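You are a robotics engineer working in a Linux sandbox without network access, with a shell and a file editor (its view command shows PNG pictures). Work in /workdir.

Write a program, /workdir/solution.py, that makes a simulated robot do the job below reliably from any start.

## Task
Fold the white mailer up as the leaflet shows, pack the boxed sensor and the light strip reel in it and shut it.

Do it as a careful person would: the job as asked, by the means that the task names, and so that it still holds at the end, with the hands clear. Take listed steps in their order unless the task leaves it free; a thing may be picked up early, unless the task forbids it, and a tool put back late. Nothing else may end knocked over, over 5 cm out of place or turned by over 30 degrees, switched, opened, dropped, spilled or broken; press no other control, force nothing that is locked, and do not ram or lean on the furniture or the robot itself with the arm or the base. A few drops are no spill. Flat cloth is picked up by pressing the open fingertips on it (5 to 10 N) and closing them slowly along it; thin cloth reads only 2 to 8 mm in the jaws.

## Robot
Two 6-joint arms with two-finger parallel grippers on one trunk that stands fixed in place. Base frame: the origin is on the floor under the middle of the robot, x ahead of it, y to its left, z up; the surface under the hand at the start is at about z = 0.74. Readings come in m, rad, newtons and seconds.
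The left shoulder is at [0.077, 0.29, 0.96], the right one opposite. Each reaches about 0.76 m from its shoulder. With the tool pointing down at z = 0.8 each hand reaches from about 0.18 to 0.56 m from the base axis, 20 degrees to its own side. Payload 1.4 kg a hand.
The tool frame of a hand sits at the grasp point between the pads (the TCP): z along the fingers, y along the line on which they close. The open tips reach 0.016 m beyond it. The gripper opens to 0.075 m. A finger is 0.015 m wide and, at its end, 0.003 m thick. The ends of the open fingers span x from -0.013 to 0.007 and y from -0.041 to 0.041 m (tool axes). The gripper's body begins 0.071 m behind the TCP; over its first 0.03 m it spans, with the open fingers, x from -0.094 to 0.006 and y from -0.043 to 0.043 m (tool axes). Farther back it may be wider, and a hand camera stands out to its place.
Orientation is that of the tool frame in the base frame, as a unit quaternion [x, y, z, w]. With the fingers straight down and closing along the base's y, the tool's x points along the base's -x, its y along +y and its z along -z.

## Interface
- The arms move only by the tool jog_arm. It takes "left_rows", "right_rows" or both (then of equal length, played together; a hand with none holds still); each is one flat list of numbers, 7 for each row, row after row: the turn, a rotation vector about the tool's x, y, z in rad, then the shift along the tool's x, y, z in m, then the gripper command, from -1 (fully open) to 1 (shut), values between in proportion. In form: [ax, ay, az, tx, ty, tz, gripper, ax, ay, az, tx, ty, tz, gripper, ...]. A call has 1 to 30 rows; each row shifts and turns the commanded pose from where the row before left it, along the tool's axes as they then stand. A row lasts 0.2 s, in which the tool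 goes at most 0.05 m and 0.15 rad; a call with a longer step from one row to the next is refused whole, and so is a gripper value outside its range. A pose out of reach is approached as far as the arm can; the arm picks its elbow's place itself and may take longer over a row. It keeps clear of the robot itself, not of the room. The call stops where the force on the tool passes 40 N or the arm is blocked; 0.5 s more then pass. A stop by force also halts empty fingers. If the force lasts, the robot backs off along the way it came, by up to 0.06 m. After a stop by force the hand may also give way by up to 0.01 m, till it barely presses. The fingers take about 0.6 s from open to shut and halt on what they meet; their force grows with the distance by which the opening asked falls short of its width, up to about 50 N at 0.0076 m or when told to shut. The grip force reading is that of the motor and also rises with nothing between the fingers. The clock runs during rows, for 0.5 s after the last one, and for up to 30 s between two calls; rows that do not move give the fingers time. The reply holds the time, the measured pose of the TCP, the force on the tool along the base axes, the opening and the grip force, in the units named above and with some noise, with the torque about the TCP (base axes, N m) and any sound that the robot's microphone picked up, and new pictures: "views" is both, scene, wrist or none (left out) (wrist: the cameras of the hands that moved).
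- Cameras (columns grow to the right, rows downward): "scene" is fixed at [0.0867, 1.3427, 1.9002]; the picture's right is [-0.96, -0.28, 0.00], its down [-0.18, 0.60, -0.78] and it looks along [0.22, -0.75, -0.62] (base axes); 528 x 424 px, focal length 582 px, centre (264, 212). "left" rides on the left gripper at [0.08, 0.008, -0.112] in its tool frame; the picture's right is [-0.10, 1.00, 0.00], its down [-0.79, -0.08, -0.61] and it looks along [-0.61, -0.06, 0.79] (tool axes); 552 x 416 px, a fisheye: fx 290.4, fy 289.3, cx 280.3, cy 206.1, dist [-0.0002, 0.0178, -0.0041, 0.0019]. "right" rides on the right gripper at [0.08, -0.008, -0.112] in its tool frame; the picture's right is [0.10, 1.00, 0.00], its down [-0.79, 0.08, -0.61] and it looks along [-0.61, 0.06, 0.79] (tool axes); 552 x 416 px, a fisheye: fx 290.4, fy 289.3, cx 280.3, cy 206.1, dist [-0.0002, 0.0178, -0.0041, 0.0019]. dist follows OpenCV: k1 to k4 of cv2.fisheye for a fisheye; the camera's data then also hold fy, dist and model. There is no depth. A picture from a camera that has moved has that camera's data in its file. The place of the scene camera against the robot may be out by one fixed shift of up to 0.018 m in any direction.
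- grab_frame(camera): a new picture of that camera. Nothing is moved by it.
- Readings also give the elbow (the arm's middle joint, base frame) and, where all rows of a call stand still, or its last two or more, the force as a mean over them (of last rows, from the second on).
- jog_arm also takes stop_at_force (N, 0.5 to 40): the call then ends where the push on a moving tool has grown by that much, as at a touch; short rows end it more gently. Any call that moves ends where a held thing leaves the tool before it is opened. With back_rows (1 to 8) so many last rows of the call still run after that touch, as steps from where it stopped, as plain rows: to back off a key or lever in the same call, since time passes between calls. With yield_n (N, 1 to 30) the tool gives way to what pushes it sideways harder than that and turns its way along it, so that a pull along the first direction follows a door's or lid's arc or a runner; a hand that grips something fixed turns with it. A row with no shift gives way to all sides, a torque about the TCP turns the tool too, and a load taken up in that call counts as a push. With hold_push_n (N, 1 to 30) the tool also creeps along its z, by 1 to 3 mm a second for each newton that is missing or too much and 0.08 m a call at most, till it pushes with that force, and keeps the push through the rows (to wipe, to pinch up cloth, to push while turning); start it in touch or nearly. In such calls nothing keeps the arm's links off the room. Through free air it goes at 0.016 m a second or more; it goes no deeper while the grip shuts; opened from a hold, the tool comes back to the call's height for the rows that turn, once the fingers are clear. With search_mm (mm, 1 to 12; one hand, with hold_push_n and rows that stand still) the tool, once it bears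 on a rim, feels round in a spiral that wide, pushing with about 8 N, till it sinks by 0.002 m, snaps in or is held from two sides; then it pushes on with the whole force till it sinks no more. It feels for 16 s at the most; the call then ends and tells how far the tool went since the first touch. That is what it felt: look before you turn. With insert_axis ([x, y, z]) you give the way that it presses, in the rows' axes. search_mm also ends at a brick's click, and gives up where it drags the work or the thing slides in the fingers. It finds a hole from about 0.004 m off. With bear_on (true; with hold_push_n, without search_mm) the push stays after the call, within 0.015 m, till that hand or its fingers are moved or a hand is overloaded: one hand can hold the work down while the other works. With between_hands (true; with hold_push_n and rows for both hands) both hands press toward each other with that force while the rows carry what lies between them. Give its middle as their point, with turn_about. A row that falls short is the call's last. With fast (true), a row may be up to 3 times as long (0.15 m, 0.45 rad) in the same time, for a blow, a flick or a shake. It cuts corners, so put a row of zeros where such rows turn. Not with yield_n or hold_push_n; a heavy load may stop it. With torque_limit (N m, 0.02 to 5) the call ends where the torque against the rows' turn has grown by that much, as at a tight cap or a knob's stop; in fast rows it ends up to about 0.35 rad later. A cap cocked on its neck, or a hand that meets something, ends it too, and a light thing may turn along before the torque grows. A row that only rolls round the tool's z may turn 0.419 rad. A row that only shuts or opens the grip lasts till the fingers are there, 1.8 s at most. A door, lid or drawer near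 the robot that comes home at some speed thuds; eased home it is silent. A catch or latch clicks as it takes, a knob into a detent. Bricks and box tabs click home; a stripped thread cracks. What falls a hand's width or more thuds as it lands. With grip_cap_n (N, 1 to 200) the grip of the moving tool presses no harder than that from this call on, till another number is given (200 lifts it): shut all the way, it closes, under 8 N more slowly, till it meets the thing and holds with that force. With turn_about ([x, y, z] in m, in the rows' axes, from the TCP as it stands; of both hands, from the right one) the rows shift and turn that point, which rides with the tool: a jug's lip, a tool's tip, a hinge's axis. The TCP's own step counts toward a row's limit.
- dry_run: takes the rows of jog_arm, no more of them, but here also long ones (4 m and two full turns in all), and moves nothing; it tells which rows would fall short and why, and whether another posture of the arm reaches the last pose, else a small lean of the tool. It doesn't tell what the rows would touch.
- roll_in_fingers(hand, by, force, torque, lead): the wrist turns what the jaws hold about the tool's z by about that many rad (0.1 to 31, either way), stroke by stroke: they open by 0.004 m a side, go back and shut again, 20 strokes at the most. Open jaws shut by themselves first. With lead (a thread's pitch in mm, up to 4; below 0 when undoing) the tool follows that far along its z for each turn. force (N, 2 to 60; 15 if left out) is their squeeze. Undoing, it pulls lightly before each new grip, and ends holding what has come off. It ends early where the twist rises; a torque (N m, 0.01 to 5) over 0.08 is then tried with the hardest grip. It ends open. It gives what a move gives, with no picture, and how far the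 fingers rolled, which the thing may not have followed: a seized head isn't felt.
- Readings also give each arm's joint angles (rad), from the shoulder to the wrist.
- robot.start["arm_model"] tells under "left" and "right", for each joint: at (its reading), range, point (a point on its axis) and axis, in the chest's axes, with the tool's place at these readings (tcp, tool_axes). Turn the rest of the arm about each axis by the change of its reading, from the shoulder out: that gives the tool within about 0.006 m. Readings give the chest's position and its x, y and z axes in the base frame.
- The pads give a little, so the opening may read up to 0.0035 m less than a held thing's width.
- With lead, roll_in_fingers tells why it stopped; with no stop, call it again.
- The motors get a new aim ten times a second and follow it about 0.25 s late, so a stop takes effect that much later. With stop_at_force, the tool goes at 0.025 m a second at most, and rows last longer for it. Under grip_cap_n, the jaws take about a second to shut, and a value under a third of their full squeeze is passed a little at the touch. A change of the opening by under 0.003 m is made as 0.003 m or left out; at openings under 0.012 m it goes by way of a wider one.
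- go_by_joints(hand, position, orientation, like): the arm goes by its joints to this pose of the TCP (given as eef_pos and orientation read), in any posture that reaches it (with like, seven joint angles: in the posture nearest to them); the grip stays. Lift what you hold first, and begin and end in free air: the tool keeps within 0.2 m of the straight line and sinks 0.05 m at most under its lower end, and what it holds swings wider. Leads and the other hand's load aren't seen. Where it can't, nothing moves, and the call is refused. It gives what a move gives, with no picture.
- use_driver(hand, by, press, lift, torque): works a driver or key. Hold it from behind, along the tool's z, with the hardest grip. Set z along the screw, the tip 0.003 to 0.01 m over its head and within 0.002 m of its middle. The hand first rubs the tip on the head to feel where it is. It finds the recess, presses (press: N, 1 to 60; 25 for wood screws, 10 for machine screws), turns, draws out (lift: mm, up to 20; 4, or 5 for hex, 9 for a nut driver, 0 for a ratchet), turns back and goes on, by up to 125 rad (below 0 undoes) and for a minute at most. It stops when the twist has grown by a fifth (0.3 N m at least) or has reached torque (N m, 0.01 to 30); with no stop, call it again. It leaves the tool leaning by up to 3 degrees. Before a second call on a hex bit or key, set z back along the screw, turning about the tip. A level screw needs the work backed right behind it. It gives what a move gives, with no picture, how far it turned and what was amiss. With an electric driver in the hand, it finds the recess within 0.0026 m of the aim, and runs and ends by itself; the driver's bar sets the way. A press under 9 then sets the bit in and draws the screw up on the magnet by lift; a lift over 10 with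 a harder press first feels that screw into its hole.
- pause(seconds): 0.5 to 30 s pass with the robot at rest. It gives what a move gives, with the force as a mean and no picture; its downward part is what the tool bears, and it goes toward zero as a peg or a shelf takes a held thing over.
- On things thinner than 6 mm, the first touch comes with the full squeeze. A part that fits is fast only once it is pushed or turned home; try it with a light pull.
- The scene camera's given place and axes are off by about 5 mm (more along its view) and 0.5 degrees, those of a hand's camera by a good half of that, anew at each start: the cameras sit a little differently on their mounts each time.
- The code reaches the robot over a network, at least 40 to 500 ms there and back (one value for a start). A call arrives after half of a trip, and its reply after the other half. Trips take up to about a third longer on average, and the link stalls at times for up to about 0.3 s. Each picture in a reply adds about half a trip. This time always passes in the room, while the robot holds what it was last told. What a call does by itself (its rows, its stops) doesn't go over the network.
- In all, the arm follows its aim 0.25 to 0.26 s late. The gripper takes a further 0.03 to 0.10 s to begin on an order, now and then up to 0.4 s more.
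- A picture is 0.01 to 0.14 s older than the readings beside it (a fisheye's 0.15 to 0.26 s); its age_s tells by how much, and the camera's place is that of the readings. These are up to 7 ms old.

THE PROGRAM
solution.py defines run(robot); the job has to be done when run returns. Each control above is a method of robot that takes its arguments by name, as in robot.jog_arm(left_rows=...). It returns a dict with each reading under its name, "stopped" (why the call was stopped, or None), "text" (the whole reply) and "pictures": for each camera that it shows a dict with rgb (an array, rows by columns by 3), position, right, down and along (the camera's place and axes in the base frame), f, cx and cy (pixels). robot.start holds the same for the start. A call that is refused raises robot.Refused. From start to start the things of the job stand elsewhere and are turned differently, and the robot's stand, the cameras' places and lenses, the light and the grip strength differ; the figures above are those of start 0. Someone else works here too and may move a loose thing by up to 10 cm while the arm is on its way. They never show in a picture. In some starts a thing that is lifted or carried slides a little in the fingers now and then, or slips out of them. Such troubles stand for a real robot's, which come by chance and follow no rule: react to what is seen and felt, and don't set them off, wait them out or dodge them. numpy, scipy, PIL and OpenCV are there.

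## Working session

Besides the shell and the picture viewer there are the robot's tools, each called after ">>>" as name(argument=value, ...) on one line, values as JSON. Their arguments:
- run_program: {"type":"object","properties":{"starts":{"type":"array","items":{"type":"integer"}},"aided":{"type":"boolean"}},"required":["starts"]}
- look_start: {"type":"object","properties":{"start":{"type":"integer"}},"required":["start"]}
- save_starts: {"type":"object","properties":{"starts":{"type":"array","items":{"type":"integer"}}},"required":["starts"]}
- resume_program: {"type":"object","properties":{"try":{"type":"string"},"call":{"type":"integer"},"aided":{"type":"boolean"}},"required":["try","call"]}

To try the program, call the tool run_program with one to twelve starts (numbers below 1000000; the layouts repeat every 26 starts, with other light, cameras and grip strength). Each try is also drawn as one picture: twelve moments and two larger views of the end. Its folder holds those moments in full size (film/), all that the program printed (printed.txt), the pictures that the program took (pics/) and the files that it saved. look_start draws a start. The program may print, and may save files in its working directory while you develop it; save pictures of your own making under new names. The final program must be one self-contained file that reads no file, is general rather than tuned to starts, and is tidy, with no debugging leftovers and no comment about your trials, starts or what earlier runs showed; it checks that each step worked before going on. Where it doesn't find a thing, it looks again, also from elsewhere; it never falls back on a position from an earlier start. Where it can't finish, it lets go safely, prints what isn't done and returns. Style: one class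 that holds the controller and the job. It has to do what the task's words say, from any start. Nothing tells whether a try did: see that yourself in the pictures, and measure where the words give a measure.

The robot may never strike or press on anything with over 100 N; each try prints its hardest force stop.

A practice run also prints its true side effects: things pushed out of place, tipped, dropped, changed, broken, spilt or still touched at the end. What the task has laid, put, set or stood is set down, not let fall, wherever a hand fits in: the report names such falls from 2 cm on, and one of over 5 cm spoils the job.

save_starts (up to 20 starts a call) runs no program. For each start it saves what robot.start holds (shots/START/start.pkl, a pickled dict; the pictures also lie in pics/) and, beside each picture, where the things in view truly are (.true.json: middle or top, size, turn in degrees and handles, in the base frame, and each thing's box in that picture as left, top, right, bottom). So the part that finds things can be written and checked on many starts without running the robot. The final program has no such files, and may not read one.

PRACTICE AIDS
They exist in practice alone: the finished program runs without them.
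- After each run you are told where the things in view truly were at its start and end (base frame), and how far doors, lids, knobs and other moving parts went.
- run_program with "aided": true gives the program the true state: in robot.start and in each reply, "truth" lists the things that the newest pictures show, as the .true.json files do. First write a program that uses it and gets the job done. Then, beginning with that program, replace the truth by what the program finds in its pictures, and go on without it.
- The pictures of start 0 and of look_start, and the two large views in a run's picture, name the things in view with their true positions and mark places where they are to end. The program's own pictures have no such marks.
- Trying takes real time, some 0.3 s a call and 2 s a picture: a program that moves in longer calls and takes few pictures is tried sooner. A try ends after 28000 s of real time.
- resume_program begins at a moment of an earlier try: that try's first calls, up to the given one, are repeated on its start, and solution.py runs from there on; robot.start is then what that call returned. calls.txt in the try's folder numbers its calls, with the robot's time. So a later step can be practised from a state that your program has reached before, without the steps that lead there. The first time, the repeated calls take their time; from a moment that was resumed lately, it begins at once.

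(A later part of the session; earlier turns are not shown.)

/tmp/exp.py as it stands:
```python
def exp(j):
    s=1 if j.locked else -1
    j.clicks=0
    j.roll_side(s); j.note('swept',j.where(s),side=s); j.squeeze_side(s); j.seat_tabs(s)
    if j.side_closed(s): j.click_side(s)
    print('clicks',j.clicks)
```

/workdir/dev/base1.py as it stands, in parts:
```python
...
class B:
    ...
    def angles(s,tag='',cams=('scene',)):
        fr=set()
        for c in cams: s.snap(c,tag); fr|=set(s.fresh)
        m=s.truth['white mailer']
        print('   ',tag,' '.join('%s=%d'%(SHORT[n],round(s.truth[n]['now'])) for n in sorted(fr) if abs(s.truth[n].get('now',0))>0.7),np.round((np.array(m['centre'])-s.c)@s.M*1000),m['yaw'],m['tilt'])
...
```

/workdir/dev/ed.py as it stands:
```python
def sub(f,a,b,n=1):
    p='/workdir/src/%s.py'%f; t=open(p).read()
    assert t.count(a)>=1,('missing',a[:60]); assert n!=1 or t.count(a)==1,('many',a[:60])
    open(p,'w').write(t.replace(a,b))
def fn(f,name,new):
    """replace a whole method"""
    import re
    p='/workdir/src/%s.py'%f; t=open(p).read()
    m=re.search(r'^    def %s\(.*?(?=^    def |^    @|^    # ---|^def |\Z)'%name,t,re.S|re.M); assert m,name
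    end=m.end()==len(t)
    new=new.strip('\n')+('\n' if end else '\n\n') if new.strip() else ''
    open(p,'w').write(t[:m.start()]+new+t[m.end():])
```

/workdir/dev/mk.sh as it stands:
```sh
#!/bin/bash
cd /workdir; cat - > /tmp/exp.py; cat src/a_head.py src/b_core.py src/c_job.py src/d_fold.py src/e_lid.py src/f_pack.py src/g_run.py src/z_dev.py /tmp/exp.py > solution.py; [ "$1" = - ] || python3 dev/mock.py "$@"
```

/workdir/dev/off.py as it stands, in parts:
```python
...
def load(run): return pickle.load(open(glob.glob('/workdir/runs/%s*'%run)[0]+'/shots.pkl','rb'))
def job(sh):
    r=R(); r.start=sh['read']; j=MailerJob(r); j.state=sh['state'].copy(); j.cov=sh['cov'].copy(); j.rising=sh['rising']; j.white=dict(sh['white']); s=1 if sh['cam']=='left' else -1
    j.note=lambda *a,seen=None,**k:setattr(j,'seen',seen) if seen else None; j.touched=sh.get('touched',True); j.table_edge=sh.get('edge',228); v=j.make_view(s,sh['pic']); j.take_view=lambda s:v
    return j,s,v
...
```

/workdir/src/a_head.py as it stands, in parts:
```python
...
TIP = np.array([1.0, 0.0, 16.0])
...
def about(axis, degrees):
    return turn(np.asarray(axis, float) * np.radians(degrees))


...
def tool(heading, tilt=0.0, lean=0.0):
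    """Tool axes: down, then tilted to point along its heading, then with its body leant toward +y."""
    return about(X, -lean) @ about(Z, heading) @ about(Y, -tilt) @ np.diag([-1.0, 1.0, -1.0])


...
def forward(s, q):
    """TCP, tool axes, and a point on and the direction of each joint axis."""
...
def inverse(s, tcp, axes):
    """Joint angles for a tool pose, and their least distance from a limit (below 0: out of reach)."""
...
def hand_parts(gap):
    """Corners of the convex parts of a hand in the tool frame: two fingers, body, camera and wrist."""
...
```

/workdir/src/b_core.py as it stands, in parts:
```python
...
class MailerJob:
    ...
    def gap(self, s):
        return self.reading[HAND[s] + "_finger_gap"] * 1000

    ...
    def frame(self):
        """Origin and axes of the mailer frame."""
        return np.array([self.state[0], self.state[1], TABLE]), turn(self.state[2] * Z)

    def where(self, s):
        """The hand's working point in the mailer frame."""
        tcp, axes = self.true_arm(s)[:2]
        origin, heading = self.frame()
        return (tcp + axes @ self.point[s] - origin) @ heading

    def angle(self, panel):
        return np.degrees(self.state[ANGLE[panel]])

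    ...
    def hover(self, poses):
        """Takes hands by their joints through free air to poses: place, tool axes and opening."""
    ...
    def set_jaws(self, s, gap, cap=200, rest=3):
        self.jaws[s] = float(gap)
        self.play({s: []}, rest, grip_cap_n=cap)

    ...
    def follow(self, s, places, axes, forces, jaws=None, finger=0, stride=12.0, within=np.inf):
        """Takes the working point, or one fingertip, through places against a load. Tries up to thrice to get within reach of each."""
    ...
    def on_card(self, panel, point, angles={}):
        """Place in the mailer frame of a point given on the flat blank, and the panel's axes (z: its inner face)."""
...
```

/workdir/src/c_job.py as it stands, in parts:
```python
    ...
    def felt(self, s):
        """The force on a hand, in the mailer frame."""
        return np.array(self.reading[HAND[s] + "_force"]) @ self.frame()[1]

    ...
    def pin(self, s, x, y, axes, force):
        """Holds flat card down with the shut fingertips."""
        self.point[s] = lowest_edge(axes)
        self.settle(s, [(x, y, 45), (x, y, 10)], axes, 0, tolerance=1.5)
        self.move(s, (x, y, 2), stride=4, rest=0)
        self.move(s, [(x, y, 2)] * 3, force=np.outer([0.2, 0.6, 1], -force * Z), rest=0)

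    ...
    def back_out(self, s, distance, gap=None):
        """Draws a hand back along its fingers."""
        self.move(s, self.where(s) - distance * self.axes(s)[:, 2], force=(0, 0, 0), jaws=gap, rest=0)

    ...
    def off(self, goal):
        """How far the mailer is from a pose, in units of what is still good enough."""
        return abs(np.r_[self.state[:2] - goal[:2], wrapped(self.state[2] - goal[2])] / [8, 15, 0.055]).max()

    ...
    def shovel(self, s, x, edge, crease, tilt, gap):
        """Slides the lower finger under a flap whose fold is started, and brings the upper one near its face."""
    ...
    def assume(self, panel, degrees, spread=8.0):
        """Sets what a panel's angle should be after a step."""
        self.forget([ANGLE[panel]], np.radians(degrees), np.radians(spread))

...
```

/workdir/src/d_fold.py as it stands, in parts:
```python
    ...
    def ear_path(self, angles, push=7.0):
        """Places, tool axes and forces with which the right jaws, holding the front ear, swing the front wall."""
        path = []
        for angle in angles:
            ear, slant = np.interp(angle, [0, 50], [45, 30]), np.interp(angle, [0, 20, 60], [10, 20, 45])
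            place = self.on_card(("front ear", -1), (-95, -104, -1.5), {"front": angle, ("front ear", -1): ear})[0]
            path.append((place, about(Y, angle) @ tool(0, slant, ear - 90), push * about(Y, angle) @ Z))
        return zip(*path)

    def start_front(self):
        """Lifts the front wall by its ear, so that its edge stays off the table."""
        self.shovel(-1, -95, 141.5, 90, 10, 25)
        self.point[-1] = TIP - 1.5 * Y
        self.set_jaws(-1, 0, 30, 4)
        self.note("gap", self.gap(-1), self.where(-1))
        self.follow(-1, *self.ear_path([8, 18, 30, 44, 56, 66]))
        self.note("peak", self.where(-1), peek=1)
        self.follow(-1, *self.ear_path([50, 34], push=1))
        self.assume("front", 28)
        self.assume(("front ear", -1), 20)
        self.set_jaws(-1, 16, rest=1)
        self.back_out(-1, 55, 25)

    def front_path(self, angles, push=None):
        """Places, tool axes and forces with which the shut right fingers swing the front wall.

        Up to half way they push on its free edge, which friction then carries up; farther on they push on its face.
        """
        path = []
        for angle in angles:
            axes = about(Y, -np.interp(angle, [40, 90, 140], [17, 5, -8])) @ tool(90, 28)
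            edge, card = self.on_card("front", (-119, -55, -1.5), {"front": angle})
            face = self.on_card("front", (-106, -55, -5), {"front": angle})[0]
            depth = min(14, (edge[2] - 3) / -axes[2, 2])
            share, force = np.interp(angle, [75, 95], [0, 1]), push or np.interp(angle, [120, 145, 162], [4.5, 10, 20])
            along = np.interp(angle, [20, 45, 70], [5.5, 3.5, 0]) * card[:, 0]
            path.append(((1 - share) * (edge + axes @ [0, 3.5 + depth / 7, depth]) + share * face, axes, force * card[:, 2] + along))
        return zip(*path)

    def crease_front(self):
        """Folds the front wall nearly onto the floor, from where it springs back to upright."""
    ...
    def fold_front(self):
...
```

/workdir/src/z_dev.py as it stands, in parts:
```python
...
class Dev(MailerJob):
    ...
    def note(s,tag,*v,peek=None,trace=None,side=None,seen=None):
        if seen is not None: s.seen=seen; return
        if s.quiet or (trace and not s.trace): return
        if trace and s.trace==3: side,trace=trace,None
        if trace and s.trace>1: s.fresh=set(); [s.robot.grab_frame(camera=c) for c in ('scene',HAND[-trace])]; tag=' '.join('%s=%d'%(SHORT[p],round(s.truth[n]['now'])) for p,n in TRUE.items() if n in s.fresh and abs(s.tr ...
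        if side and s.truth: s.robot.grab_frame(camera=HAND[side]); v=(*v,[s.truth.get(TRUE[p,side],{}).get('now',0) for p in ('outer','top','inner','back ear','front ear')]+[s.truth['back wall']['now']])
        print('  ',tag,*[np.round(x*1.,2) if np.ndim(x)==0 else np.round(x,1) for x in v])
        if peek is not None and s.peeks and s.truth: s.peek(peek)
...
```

View /tmp/m.png

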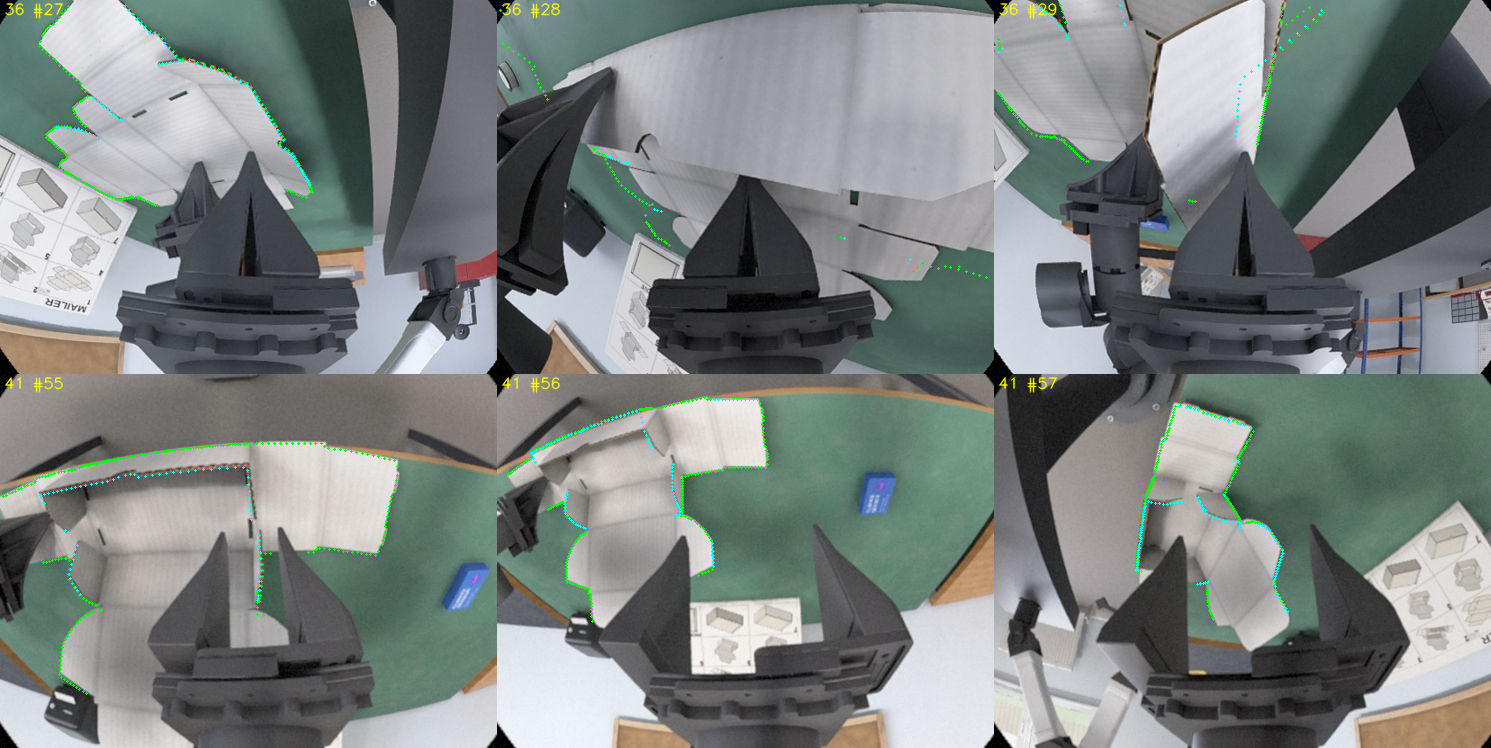

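```bash
cd /workdir; ls runs/093_start36/film; grep -n -E "^(1[3-6][0-9]) " runs/093_start36/calls.txt | awk '{printf "%s %s %s | ", $1,$2,$4}'; python3 - <<'E'
exec(open('/workdir/dev/off.py').read())
S=load('093_start36')
for k in (25,26,27,28,29):
    j,s,v=job(S[k]); r=S[k]['read']
    print(k,S[k]['tag'],r['t'],'L',j.where(1),r['left_force'],'R',j.where(-1),r['right_force'])
E
```

```text
00_0s.png
01_22s.png
02_42s.png
03_60s.png
04_79s.png
05_98s.png
06_118s.png
07_141s.png
08_172s.png
09_204s.png
10_240s.png
11_268s.png
130:130 186.3 jog_arm | 131:131 187.4 jog_arm | 132:132 188.5 jog_arm | 133:133 189.5 jog_arm | 134:134 190.6 jog_arm | 135:135 190.7 grab_frame | 136:136 192.0 jog_arm | 137:137 193.2 jog_arm | 138:138 194.3 jog_arm | 139:139 195.3 jog_arm | 140:140 200.3 jog_arm | 141:141 200.4 grab_frame | 142:142 203.8 jog_arm | 143:143 205.0 jog_arm | 144:144 206.3 jog_arm | 145:145 207.3 jog_arm | 146:146 208.5 jog_arm | 147:147 209.8 jog_arm | 148:148 211.1 jog_arm | 149:149 212.3 jog_arm | 150:150 213.5 jog_arm | 151:151 214.7 jog_arm | 152:152 216.0 jog_arm | 153:153 217.0 jog_arm | 154:154 218.0 jog_arm | 155:155 218.8 jog_arm | 156:156 219.7 jog_arm | 157:157 222.3 pause | 158:158 222.4 grab_frame | 159:159 223.7 jog_arm | 160:160 224.8 jog_arm | 161:161 225.9 jog_arm | 162:162 227.0 jog_arm | 163:163 228.6 jog_arm | 164:164 228.7 grab_frame | 165:165 231.2 jog_arm | 166:166 234.8 jog_arm | 167:167 236.3 jog_arm | 168:168 237.9 jog_arm | 169:169 238.9 jog_arm | 25 112 162.6 L [18.1 54.1 82.5] [-2.8, 1.6, 0.9] R [ -93.9 -170.5   89.9] [1.7, 0.4, -0.8]
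26 135 190.6 L [19.2 29.4 -5.5] [-1.6, -0.1, 28.6] R [ -57.5 -104.4   39.9] [-3.8, 0.5, -6.3]
27 141 200.3 L [19.5 29.1 -5.9] [-1.5, 0.2, 27.1] R [-120.2 -101.7  109.2] [1.0, -1.0, -1.6]
28 158 219.7 L [28.7 29.7 -5. ] [0.4, -0.1, 25.0] R [-22.  -60.4  11. ] [-13.1, -1.0, 17.6]
29 164 228.6 L [12.  27.7 -0.2] [0.8, -0.7, 30.3] R [-70.4 -53.3  93.9] [3.1, 4.4, -20.0]
```

```bash
cd /workdir; for f in runs/093*/log.txt runs/084*/log.txt runs/092*/log.txt; do echo "$f" | cut -c6-16; grep -B2 -A1 -E "peek F=1[2-9]" $f | cut -c1-120 | grep -v "^--"; done
```

```text
093_start27
  #19 Rlook F=26 B=0 Rfe=23 | 443 16 -0.5 d [8 3] -0.5
   peak [-15.5 -58.   14. ]
  #20 peek F=161 Lfe=-76 Rfe=-76 | 443 16 -0.5 d [12  2] 2.5
  #21 Rlook F=92 Lfe=-41 Rfe=-41 | 449 17 1.6 d [6 1] 0.4
093_start30
  #21 Rlook F=28 Rfe=23 | 407 -0 -0.0 d [-4  0] -1.0
   peak [ -7.2 -55.5  15. ]
  #22 peek F=161 Lfe=-78 Rfe=-78 | 407 -0 -0.0 d [0 0] 2.0
  #23 Rlook F=92 Lfe=-42 Rfe=-42(-36)! | 412 -1 2.1 d [-5  1] -0.1
093_start34
  #21 Rlook F=28 Rfe=22 | 404 6 -2.5 d [7 9] 0.5
   peak [-20.  -59.   15.4]
  #22 peek F=159 Lfe=-70 Rfe=-70 | 404 6 -2.5 d [12  8] 3.5
  #23 Rlook F=89 Lfe=-34 Rfe=-34 | 410 6 -0.2 d [6 7] 1.2
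093_start36
  #27 Rlook F=27 Rfe=23 | 384 -3 1.9 d [ 0 -3] -0.9
   peak [-22.5 -65.8   8.6]
  #28 peek F=138 Lfe=-5 Rfe=-5 | 384 -3 1.9 d [15 -5] 7.1
  #29 Rlook F=88(107)! B=32(0)! LID=3 Lfe=2(-36)! Lbe=4 Lo=3 Lw=4 Rfe=6(-34)! | 361 5 2.9 d [-11 -15] 0.1 tilt 35
093_start41
  #26 Rlook F=28 Rfe=22 | 433 7 1.0 d [18  3] 0.0
   peak [ -8.7 -54.5  13. ]
  #27 peek F=161 Lfe=-78 Rfe=-78 | 433 7 1.0 d [21  3] 2.0
  #28 Rlook F=92 Lfe=-42 Rfe=-42 | 439 9 2.9 d [15  2] 0.1
093_start44
  #26 Rlook F=28 Rfe=21 | 385 4 -1.5 d [19  3] 0.5
   peak [-11.5 -57.5  12.3]
  #27 peek F=161 Lfe=-77 Rfe=-77 | 385 4 -1.5 d [21  4] 1.5
  #28 Rlook F=91 Lfe=-41 Rfe=-41 | 387 4 -0.7 d [19  3] 0.7
093_start48
  #21 Rlook F=27 Rfe=23 | 434 -2 0.3 d [16  7] 0.7
   peak [-15.  -55.5  15.3]
  #22 peek F=161 Lfe=-77 Rfe=-77 | 434 -2 0.3 d [21  7] 2.7
  #23 Rlook F=90 Lfe=-40 Rfe=-40 | 439 -3 2.7 d [16  7] 0.3
093_start50
084_start1/
  #19 Rlook F=28 Rfe=22 | 446 15 0.8 d [7 2] 0.2
   peak [-15.2 -57.6  14.7]
  #20 peek F=161 Lfe=-77 Rfe=-77 | 446 15 0.8 d [11  2] 2.2
  #21 Rlook F=92 Lfe=-41 Rfe=-41 | 451 16 2.6 d [6 1] 0.4
084_start15
084_start18
  #25 Rlook F=28 Rfe=22 | 389 7 -0.4 d [18  2] 0.4
   peak [ -9.1 -55.1  13.2]
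  #26 peek F=161 Lfe=-78 Rfe=-78 | 389 7 -0.4 d [21  2] 1.4
  #27 Rlook F=92 Lfe=-42 Rfe=-42 | 392 8 0.8 d [18  1] 0.2
084_start22
  #21 Rlook F=29 Rfe=22 | 438 2 -1.7 d [14  7] 0.7
   peak [-21.7 -61.2  14.3]
  #22 peek F=151 Lfe=-44 Rfe=-44 | 438 2 -1.7 d [20  6] 3.7
  #23 Rlook F=87 Lfe=-23 Rfe=-23 | 445 2 0.8 d [13  5] 1.2
084_start4/
  #21 Rlook F=28 Rfe=22 | 415 -1 -3.7 d [-2 -2] -1.3
   peak [-20.2 -61.4  17.3]
  #22 peek F=160 Lfe=-75 Rfe=-75 | 415 -1 -3.7 d [ 2 -2] 0.7
  #23 Rlook F=90 Lfe=-39 Rfe=-39 | 418 -1 -1.7 d [-2 -3] -1.3
084_start8/
  #21 Rlook F=28 Rfe=22 | 405 1 -0.2 d [7 7] 1.2
   peak [ -8.9 -56.9  13.4]
  #22 peek F=161 Lfe=-77 Rfe=-77 | 405 1 -0.2 d [11  8] 3.2
  #23 Rlook F=91 Lfe=-41 Rfe=-41 | 409 -0 2.0 d [7 9] 1.0
092*/log.txgrep: runs/092*/log.txt: No such file or directory
```

```bash
cd /workdir; cat > /tmp/e.py <<'E'
exec(open('/workdir/dev/ed.py').read())
sub('z_dev','''abs(s.truth[n]['now']-s.angle(p))>3)''','''abs(s.truth[n]['now']-s.angle(p))>3); m=s.truth['white mailer']; v=(*v,s.felt(trace),((np.array(m['centre'])*1000-s.frame()[0])@s.frame()[1])[:2],m['yaw'])''')
sub('d_fold','''face = self.on_card("front", (-106, -55, -5), {"front": angle})[0]''','''face = self.on_card("front", (-np.interp(angle, [100, 135], [107, 113]), -55, -5), {"front": angle})[0]''')
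sub('d_fold','''self.shovel(-1, -95, 141.5, 90, 10, 25)''','''self.shovel(-1, -95, 141.5, 90, np.interp(self.state[0], [385, 405], [2, 10]), 25)''')
sub('d_fold','''np.interp(angle, [0, 20, 60], [10, 20, 45])''','''np.interp(angle, [0, 20, 60], [8, 20, 45])''')
E
python3 /tmp/e.py; cat > /tmp/front.py <<'E'
def exp(j):
    def cf():
        j.trace=2; Dev.crease_front(j); j.trace=0
    j.crease_front=cf
    j.fold_front()
E
dev/mk.sh ck83.5 < /tmp/front.py | tail
```

```text
== fold_front t=0 [ 337. -153.] 
shovel:1005 r Rfe=5
shovel:1007 r Rfe=4
start_front:1055 r trunk=15
mock t=112
```

>>> resume_program(try="093_start36", call=53, aided=true)

```text
start 36: the program ran to its end; ended at 230 s after 140 calls; force stops 0; side effects: none; picture: runs/102_start36/film.png
truly, at the start (base frame, m): white mailer middle [0.336, -0.157, 0.741], turned -66.0 degrees; boxed sensor middle [0.484, 0.18, 0.749], turned 110.0 degrees; white mailer inside top [0.339, -0.156, 0.743], turned -66.0 degrees; light strip reel middle [0.245, -0.411, 0.748], turned -173.0 degrees; white mailer right front ear middle [0.303, -0.297, 0.741], turned to -0.0 degrees (shut 90.0, open 0.0); white mailer right wall top middle [0.4, -0.303, 0.741], turned to 0.0 degrees (shut 90.0, open 0.0); white mailer right inner wall middle [0.414, -0.335, 0.741], turned to 0.0 degrees (shut 90.0, open 0.0); white mailer right outer wall middle [0.386, -0.271, 0.741], turned to -0.0 degrees (shut 90.0, open 0.0); white mailer front wall middle [0.255, -0.193, 0.741], turned to 0.0 degrees (shut 90.0, open 0.0); white mailer right back ear middle [0.461, -0.227, 0.741], turned to 0.0 degrees (shut 90.0, open 0.0); white mailer back wall middle [0.416, -0.122, 0.741], turned to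 -0.0 degrees (shut 90.0, open 0.0); white mailer left front ear middle [0.21, -0.087, 0.741], turned to -0.0 degrees (shut 90.0, open 0.0); white mailer right lid wing middle [0.538, -0.183, 0.741], turned to 0.0 degrees (shut 90.0, open 0.0); white mailer left outer wall middle [0.285, -0.043, 0.741], turned to -0.0 degrees (shut 90.0, open 0.0); white mailer lid middle [0.495, -0.087, 0.741], turned to -0.0 degrees (shut 90.0, open 0.0); white mailer left back ear middle [0.368, -0.017, 0.741], turned to 0.0 degrees (shut 90.0, open 0.0)
truly, at the end (base frame, m): white mailer middle [0.389, -0.01, 0.741], turned -86.0 degrees; boxed sensor middle [0.48, 0.353, 0.749], turned -180.0 degrees; white mailer inside top [0.393, -0.01, 0.743], turned -86.0 degrees; light strip reel middle [0.36, -0.462, 0.748], turned 125.0 degrees; white mailer front wall middle [0.334, -0.013, 0.773], turned to 93.2 degrees (shut 90.0, open 0.0); white mailer back wall middle [0.477, -0.004, 0.742], turned to 0.1 degrees (shut 90.0, open 0.0); white mailer left outer wall middle [0.381, 0.115, 0.742], turned to 0.0 degrees (shut 90.0, open 0.0); white mailer left front ear middle [0.31, 0.094, 0.773], turned to -42.8 degrees (shut 90.0, open 0.0); white mailer right front ear middle [0.324, -0.123, 0.773], turned to -42.8 degrees (shut 90.0, open 0.0); white mailer left back ear middle [0.468, 0.11, 0.742], turned to 1.3 degrees (shut 90.0, open 0.0); white mailer left wall top middle [0.378, 0.15, 0.742], turned to 0.2 degrees (shut 90.0, open 0.0); white mailer right outer wall middle [0.397, -0.135, 0.742], turned to 0.0 degrees (shut 90.0, open 0.0); white mailer left inner wall middle [0.376, 0.184, 0.742], turned to -0.0 degrees (shut 90.0, open 0.0); white mailer lid middle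 [0.563, 0.001, 0.742], turned to -0.1 degrees (shut 90.0, open 0.0); white mailer right back ear middle [0.482, -0.119, 0.742], turned to 0.1 degrees (shut 90.0, open 0.0); white mailer left lid wing middle [0.556, 0.106, 0.742], turned to 1.3 degrees (shut 90.0, open 0.0)
truly, parts that move: white mailer right front ear turns from 90 (shut) to 0 (open) degrees: -0 at the start, -78.8 to 52.2 on the way, -42.8 at the end; white mailer right wall top turns from 90 (shut) to 0 (open) degrees: 0 at the start, -0.1 to 6.9 on the way, 0.3 at the end; white mailer right inner wall turns from 90 (shut) to 0 (open) degrees: 0 at the start, 0 to 0.1 on the way, 0 at the end; white mailer right outer wall turns from 90 (shut) to 0 (open) degrees: -0 at the start, -8.8 to -0 on the way, 0 at the end; white mailer front wall turns from 90 (shut) to 0 (open) degrees: 0 at the start, 0 to 161.3 on the way, 93.2 at the end; white mailer right back ear turns from 90 (shut) to 0 (open) degrees: 0 at the start, 0 to 0.1 on the way, 0.1 at the end; white mailer back wall turns from 90 (shut) to 0 (open) degrees: -0 at the start, -0 to 2.9 on the way, 0.1 at the end; white mailer left front ear turns from 90 (shut) to 0 (open) degrees: -0 at the start, -78.8 to -0 on the way, -42.8 at the end
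0 -190    0]
   expected [388.    0.6] 0.09
  #2 Llook  | 384 -2 1.4 d [-1 -3] -1.4
  #3 Rlook  | 383 -3 1.3 d [ 0 -2] -1.3
  #4 Rlook  | 383 -2 1.2 d [-1 -3] -1.2
   gap 61.0 [-84.1 -80.2   2. ] -0.26 0.9
   gap 56.1 [-84.6 -75.9   0.8] [-1.  -1.2 23.5]
  #5 peek Rfe=52 | 383 -2 1.2 d [-1 -4] -0.2
  #6 Rlook Rfe=22 | 382 -3 1.3 d [ 1 -2] -0.3
  #7 Llook  | 381 -3 1.3 d [ 2 -2] -0.3
   land 0.53 [-1.7 -2.7  9.7]
   hover [ -93.  -154.7    0.8] [ 0.8 -1.3 -1.4]
   gap 2.3 [-95.3 -98.7  11.2]
   peak [ -57.3 -105.4   37.8]
  #8 peek F=60 Rfe=30 | 381 -3 1.3 d [ 5 -4] 0.7 tilt 1
  #9 Rlook F=28 Rfe=23 | 385 -4 2.4 d [-1 -3] -0.4
   F=34 [-110.8  -48.4   21.8] [-4.9  0.8 -3.2] [6.1 0.  1.3] [-7.2 -2.6  1.2] [-0.5 -5.6] -88.0
   F=44 [-103.   -48.4   32. ] [-4.   1.  -2.2] [ 5.4  0.6 -0.4] [-6.6 -2.3 -0.4] [-0.5 -5.6] -88.0
   F=57 [-91.8 -48.4  41.6] [-3.4  0.8 -2.9] [ 4.3  1.  -0.7] [-6.6 -2.3  2.1] [-0.5 -5.6] -88.0
   F=61 [-78.7 -48.4  48.1] [7.3 1.1 1.7] [ 4.   1.6 -1.7] [-7.2 -2.7  2.7] [-0.5 -5.6] -88.0
   F=92 [-63.7 -52.7  51.5] [-10.   -3.7  -2.8] [ 5.   1.6 -3.1] [-5.3 -1.7  1.5] [-0.5 -5.6] -88.0
   F=96 [-49.  -55.   52.4] [ 1.9 -6.1 -0.1] [ 3.8  1.2 -3.7] [-6.8 -1.3  3.6] [-0.5 -5.6] -88.0
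   F=96 [-33.9 -55.   50.7] [17.4 -5.7 -1.9] [ 3.6  0.3 -4.3] [-8.3  0.1  8. ] [-0.5 -5.6] -88.0
   F=112 Ro=-7 Rt=6 [-21.  -55.   45.5] [14.2 -6.9 -7.4] [ 6.8 -0.6 -8.2] [-11.8   1.4  12.9] [ 0.5 -5.7] -88.0
   F=117 Ro=-9 Rt=7 [-13.7 -55.   38.8] [ 17.4  -7.  -12.2] [  8.6  -1.1 -12.9] [-12.8   0.6  20.7] [ 0.5 -5.7] -88.0
   F=148 Lfe=-30 Rfe=-31 [ -9.  -55.   32.4] [0.8 1.5 5.6] [ 10.9  -1.3 -20.3] [-11.7   0.6  18.2] [ 3.5 -5.8] -86.0
   F=161 Lfe=-76 Rfe=-76 [ -6.  -55.   27.3] [-1.3  1.4 10.1] [ 10.8  -1.5 -22.6] [-10.8   1.8  17. ] [ 3.5 -5.8] -86.0
   F=161 Lfe=-78 Rfe=-78 [ -4.3 -55.   23.7] [0.1 1.7 7.8] [  9.9  -2.1 -22.1] [-12.6   0.7  20.4] [ 3.5 -5.8] -86.0
   peak [ -4.4 -56.7  16. ]
  #10 peek F=161 Lfe=-79 Rfe=-79 | 385 -4 2.4 d [ 3 -3] 1.6
   F=142 Lfe=-43 Rfe=-43 [-10.1 -55.   34.1] [ 1.4 -0.3  3. ] [ 0.5  0.  -0.9] [1.8 0.1 0.2] [ 3.5 -5.8] -86.0
   F=120 Lfe=-43 Rfe=-43 [-26.4 -55.   48.2] [1.  1.1 1.1] [ 0.8 -0.3  0.3] [ 1.2  0.6 -0.4] [ 3.5 -5.8] -86.0
   F=101 Lfe=-43 Rfe=-43 [-49.  -55.   52.4] [-4.6 -0.9 -3.9] [ 1.  -0.2  0.9] [ 1.   1.  -0.1] [ 3.5 -5.8] -86.0
   F=93 Lfe=-43 Rfe=-43 [-72.1 -50.1  50. ] [-6.  -1.3 -3.3] [0.9 0.1 0.3] [ 2.2  0.2 -0.4] [ 3.5 -5.8] -86.0
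  #11 Rlook F=93 Lfe=-43 Rfe=-43 | 389 -4 4.3 d [ 0 -3] -0.3
DONE
```

```bash
cd /workdir; cat src/e_lid.py
```

```text
    # ---------------------------------------------------------------- shutting

    def tuck_path(self, s, steps, push):
        """Places, tool axes and forces with which jaws that hold the tuck flap give it and the lid these angles."""
        path = []
        for lid, tuck in steps:
            place = self.on_card("tuck", (264, s * 53, 0), {"lid": lid, "tuck": tuck})[0]
            slope = max(lid + tuck, 0)
            path.append((place, about(Y, -slope) @ tool(-s * 90, np.interp(slope, [0, 75], [64, 52])), push * about(Y, -lid) @ X))
        return zip(*path)

    def fold_tuck(self, s):
        lid, tuck = self.angle("lid"), self.angle("tuck")
        (place,), (axes,), _ = self.tuck_path(s, [(lid, tuck)], 0)
        self.hover({s: (place - 70 * axes[:, 2], axes, 56)})
        self.settle(s, place, tolerance=3)
        self.set_jaws(s, 0, 45, 5)
        self.note("gap", self.gap(s))
        steps = [(np.interp(angle, [tuck, 115], [lid, -38]), angle) for angle in np.linspace(tuck, 115, 6)[1:]]
        self.move(s, *self.tuck_path(s, steps, 3.5), swing=0.1, rest=6)
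        self.note("peak", self.where(s), peek=-s)
        self.move(s, *self.tuck_path(s, [(-22, 88), (-6, 62)], 0), swing=0.14)
        self.assume("tuck", 60)
        self.assume("lid", -10)
        self.set_jaws(s, 30)
        self.back_out(s, 70)

    def wing_swing(self, s):
        """Places of the front fingertip, forces and openings with which it swings a wing in."""
        start, lid, path = self.angle(("wing", s)), self.angle("lid"), []
        for angle in [start - 22, start] + [a for a in (20, 36, 52, 68, 84, 100, 116, 132) if a > start + 8]:
            push, radius = np.interp(angle - start, [0, 25], [0, 3.8]), np.interp(angle, [20, 52, 84, 116], [39, 40, 37, 34])
            give = 3.2 * push * max(np.cos(np.radians(angle)), 0) + np.interp(angle, [100, 132], [0, max(3 - lid, 0)])
            place, card = self.on_card(("wing", s), (173, s * (82 + radius), -3.5), {"lid": lid + give, ("wing", s): angle})
            path.append((place, push * card[:, 2], np.interp(angle, [20, 66, 84, 100, 116, 132], [36, 58, 58, 50, 39, 33])))
        return zip(*path)

    def fold_wing(self, s, axes):
        """The front finger swings a wing round, the rear one passes behind the lid, and the jaws crease the wing against it."""
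        places, forces, gaps = self.wing_swing(s)
        self.point[s] = TIP + s * gaps[0] / 2 * Y
        self.move(s, places[0] - 45 * axes[:, 2], axes, (0, 0, 0), gaps[0], rest=2)
        self.look(s)
        lid, (places, forces, gaps) = self.angle("lid"), self.wing_swing(s)
        self.settle(s, places[0], tolerance=3)
        self.follow(s, places[1:], axes, forces[1:], gaps[1:], finger=s, within=3.5)
        self.note("swung", places[-1] - self.where(s), peek=s)
        rear = self.on_card("lid", (177, s * 52, -1.5), {"lid": 3})[0]
        self.point[s] = TIP - s * 11 * Y
        self.move(s, rear, force=(0, -s * 2, 0), jaws=22, stride=5)
        self.set_jaws(s, 0, 25, 10)
        self.note("creased", self.gap(s), self.where(s), peek=s)
        self.point[s] = TIP - s * 37 * Y
        self.move(s, rear + 10 * X, force=(0, 0, 0), jaws=74, stride=8)
        self.back_out(s, 75)
        self.assume(("wing", s), 88, 5)
        self.assume("lid", (lid + 3) / 2, 5)

    def fold_flaps(self, s):
        """Turns in the tuck flap and one wing of the lid while the other hand holds the tray."""
        wing, flipped = ("wing", s), about(Y, -9) @ tool(-s * 99, 52) @ about(Z, 180)
        if self.angle("tuck") >= 48 and self.angle(wing) >= 86:
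            return
        beside = (30, s * 200, 210), tool(-s * 75, 50), 75
        self.hover({s: beside})
        self.hold_by_wall(-s, -22, 44, 45, self.bench(80))
        self.see(s, {"lid": (-35, 25)})
        for _ in self.until_bent("tuck", 48):
            self.fold_tuck(s)
            self.hover({s: beside})
            self.see(s, {"lid": (-35, 25), "tuck": (0, 100)})
        self.hover({s: ((50, s * 210, 180), flipped, 36)})
        for _ in self.until_bent(wing, 86):
            self.see(s, {wing: (-30, 110)})
            self.fold_wing(s, flipped)
            self.hover({s: ((30, s * 180, 175), flipped, 60)})
            self.see(s, {"lid": (-25, 25), wing: (-10, 115)})
        self.hover({s: ((30, s * 230, 180), flipped, 60)})
        self.hover({s: beside})
        self.release(-s)

    def corner_path(self, s, steps):
        """Places of the front fingertip on the tuck flap, tool axes, forces, and openings that put the rear one on the lid."""
        path = []
        for lid, tuck, play in steps:
            angles, pitch = {"lid": lid, "tuck": tuck}, np.interp(lid, [0, 20, 70], [3, 3, 38])
            place, flap = self.on_card("tuck", (273, s * 15, -1.5), angles)
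            corner, top = self.on_card("lid", (229.5, 0, -1.5), angles)
            gap = (place - corner) @ top[:, 2] / np.cos(np.radians(lid - pitch)) + play
            force = np.interp(tuck, [60, 115], [0, 4.5]) * flap[:, 2] + 3 * (play == 0) * top[:, 2]
            path.append((place, about(Y, -pitch) @ tool(-s * 90, 35), force, min(gap, 72)))
        return zip(*path)

    def lower_lid(self, s):
        """Holds the tuck flap well in while the lid comes down, until it is behind the front wall, and presses the lid home."""
        lid, tuck = self.angle("lid"), self.angle("tuck")
        steps = [(lid, tuck - 20, 30)] + [(lid + 2, angle, 22) for angle in np.linspace(tuck + 5, 120, 4)]
        steps += [(angle, 122, 0) for angle in (8, 18, 28, 40, 52, 62, 69) if angle > lid + 2]
        places, axes, forces, gaps = self.corner_path(s, steps)
        self.point[s] = TIP - s * gaps[0] / 2 * Y
        self.settle(s, [places[0] + [0, s * 40, 25], places[0]], axes[0], gaps[0], tolerance=3)
        self.follow(s, places[1:], axes[1:], forces[1:], gaps[1:], finger=-s)
        self.note("lowered", self.gap(s), peek=-s)
        self.point[s] = TIP + s * gaps[-1] / 2 * Y
        for lid, pitch, gap in (72, 22, 56), (78, 8, 66), (86, 0, 70), (90, 0, 70):
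            place, top = self.on_card("lid", (193, s * 15, -4), {"lid": lid})
            self.point[s] = TIP + s * gap / 2 * Y
            self.move(s, place, about(Y, -pitch) @ tool(-s * 90, 35), 5 * top[:, 2], gap, stride=6, rest=0)
            self.note("pushed", place - self.where(s), peek=-s)
        self.move(s, [place] * 2, force=np.outer([-12, -20], Z), rest=3)
        self.note("pressed", place - self.where(s), peek=-s)
        self.let_go(s, 60)
        self.assume("lid", 90, 2)
        self.assume("tuck", 90, 2)

    def shut(self):
        for s in HAND:
            self.fold_flaps(s)
        for _ in self.until_bent("lid", 85, tries=3):
            self.hover({1: ((-10, 170, 230), tool(-80, 30), 70), -1: ((-40, -230, 180), tool(30, 20), 75)})
            self.see(-1)
            self.see(1)
            self.lower_lid(1)
            self.hover({1: ((-20, 170, 150), tool(-75, 55), 75)})
            self.see(1, {"lid": (-10, 92)})
```

```bash
cd /workdir; cat > /tmp/e.py <<'E'
exec(open('/workdir/dev/ed.py').read())
fn('d_fold','ear_path','''    def ear_path(self, steps, push):
        """Places, tool axes and forces with which the right jaws, holding the front ear, give the front wall and it these angles."""
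        path = []
        for angle, ear in steps:
            place = self.on_card(("front ear", -1), (-95, -104, -1.5), {"front": angle, ("front ear", -1): ear})[0]
            slant = np.interp(angle, [0, 20, 60], [8, 20, 45])
            path.append((place, about(Y, angle) @ tool(0, slant, ear - 90), push * about(Y, angle) @ Z))
        return zip(*path)
''')
fn('d_fold','start_front','''    def start_front(self):
        """Lifts the front wall by its ear, so that its edge stays off the table, and flattens the ear, which would jam."""
        self.shovel(-1, -95, 141.5, 90, np.interp(self.state[0], [385, 405], [2, 10]), 25)
        self.point[-1] = TIP - 1.5 * Y
        self.set_jaws(-1, 0, 30, 4)
        self.note("gap", self.gap(-1), self.where(-1))
        self.follow(-1, *self.ear_path([(8, 43), (18, 40), (30, 36), (44, 28), (56, 14), (66, -6)], 7))
        self.note("peak", self.where(-1), peek=1)
        self.follow(-1, *self.ear_path([(52, 0), (40, 10)], 1))
        self.assume("front", 28)
        self.assume(("front ear", -1), 8)
        self.set_jaws(-1, 20, rest=1)
        self.back_out(-1, 55, 25)
''')
E
python3 /tmp/e.py; dev/mk.sh ck83.5 < /tmp/front.py | tail -5; cat > /tmp/f2.py <<'E'
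def exp(j):
    j.state[:3]=460,0,0; j.table_edge=348; j.hover({1: ((20, 55, 85), tool(0, 8, 30), 0), -1: ((-95, -170, 90), tool(0, 10, -45), 25)}); j.pin(1, 20, 25, tool(0, 8, 30), 28); j.start_front()
E
dev/mk.sh ck83.5 < /tmp/f2.py | tail -5; sed -i 's/460,0,0/381,0,0/' /tmp/f2.py;  dev/mk.sh ck83.5 < /tmp/f2.py | tail -5
```

```text
start_front:1055 r trunk=15 table=-7
start_front:1057 r table=-26
start_front:1061 r table=-13
fold_front:1108 r trunk=0 cmdtrunk=8
mock t=114
start_front:1055 r table=-7
start_front:1057 r table=-26
start_front:1061 r table=-13
mock t=31
land:890 r cmdtrunk=13
start_front:1055 r trunk=7 table=-7
start_front:1057 r table=-26 trunk=11
start_front:1061 r table=-13 trunk=11
mock t=30
```

```bash
cd /workdir; cat > /tmp/scan.py <<'E'
exec(open('/workdir/dev/off.py').read())
j,s,v=job(load('093_start36')[27])
for F,ear in (44,28),(56,14),(58,-6),(66,-6),(52,14),(38,24),(34,30):
  out=[]
  for slant in 30,45,55,65,75:
    r=[]
    for x in 381,460:
        j.state[:3]=x,0,0
        p=j.on_card(("front ear",-1),(-95,-104,-1.5),{"front":F,("front ear",-1):ear})[0]
        ax=about(Y,F)@tool(0,slant,ear-90); tcp=p-ax@TIP+[x,0,0]
        P=np.vstack(hand_parts(3)[1:2]+hand_parts(3)[3:])@ax.T+tcp
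        q,m=inverse(-1,tcp+740*Z,ax); L=forward(-1,q)[2]-740*Z; W=np.vstack([np.linspace(L[2],L[3],8),np.linspace(L[3],tcp+ax@[-44,0,-166],4)])
        tr=min(np.linalg.norm(np.maximum(np.c_[P[:,0]-155,P[:,2]-120],0),axis=1).min(),np.linalg.norm(np.maximum(np.c_[W[:,0]-155,W[:,2]-120],0),axis=1).min()-35)
        r.append((P[:,2].min(),tr,m))
    out.append('%d: z%3d tr%3d ik%.2f/%.2f'%(slant,r[0][0],r[0][1],r[0][2],r[1][2]))
  print(F,ear,' | '.join(out))
E
python3 /tmp/scan.py
```

```text
44 28 30: z  1 tr 45 ik0.57/0.69 | 45: z 24 tr 24 ik0.35/0.69 | 55: z 39 tr 12 ik0.25/0.57 | 65: z 49 tr  7 ik0.18/0.48 | 75: z 48 tr  4 ik0.16/0.43
56 14 30: z-19 tr 67 ik0.53/0.55 | 45: z  6 tr 57 ik0.35/0.66 | 55: z 23 tr 51 ik0.27/0.57 | 65: z 40 tr 44 ik0.23/0.48 | 75: z 52 tr 39 ik0.23/0.39
58 -6 30: z-42 tr 13 ik0.02/0.20 | 45: z-17 tr 12 ik0.12/0.20 | 55: z  0 tr 22 ik0.08/0.16 | 65: z 17 tr 26 ik-0.02/0.10 | 75: z 34 tr 34 ik-0.13/0.02
66 -6 30: z-34 tr 31 ik0.16/0.19 | 45: z -7 tr 40 ik0.13/0.19 | 55: z 11 tr 45 ik0.07/0.15 | 65: z 30 tr 51 ik-0.01/0.09 | 75: z 48 tr 50 ik-0.12/0.02
52 14 30: z-20 tr 54 ik0.48/0.56 | 45: z  4 tr 44 ik0.30/0.63 | 55: z 20 tr 37 ik0.21/0.54 | 65: z 36 tr 31 ik0.17/0.48 | 75: z 50 tr 28 ik0.17/0.39
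38 24 30: z -4 tr 24 ik0.44/0.66 | 45: z 16 tr  7 ik0.23/0.56 | 55: z 29 tr  0 ik0.13/0.44 | 65: z 38 tr  0 ik0.07/0.36 | 75: z 36 tr  0 ik0.06/0.32
34 30 30: z  7 tr 20 ik0.45/0.73 | 45: z 27 tr  1 ik0.23/0.56 | 55: z 37 tr  0 ik0.13/0.44 | 65: z 35 tr  0 ik0.07/0.35 | 75: z 32 tr  0 ik0.06/0.30
```

```bash
cd /workdir; ls; wc -l src/*; cat dev/mk.sh; cat dev/ed.py
```

```text
ck
dev
old
pics
runs
shots
solution.py
src
start0
   235 src/a_head.py
   463 src/b_core.py
   338 src/c_job.py
   401 src/d_fold.py
   126 src/e_lid.py
   198 src/f_pack.py
    46 src/g_run.py
    98 src/z_dev.py
  1905 total
#!/bin/bash
cd /workdir; cat - > /tmp/exp.py; cat src/a_head.py src/b_core.py src/c_job.py src/d_fold.py src/e_lid.py src/f_pack.py src/g_run.py src/z_dev.py /tmp/exp.py > solution.py; [ "$1" = - ] || python3 dev/mock.py "$@"
def sub(f,a,b,n=1):
    p='/workdir/src/%s.py'%f; t=open(p).read()
    assert t.count(a)>=1,('missing',a[:60]); assert n!=1 or t.count(a)==1,('many',a[:60])
    open(p,'w').write(t.replace(a,b))
def fn(f,name,new):
    """replace a whole method"""
    import re
    p='/workdir/src/%s.py'%f; t=open(p).read()
    m=re.search(r'^    def %s\(.*?(?=^    def |^    @|^    # ---|^def |\Z)'%name,t,re.S|re.M); assert m,name
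    end=m.end()==len(t)
    new=new.strip('\n')+('\n' if end else '\n\n') if new.strip() else ''
    open(p,'w').write(t[:m.start()]+new+t[m.end():])
```

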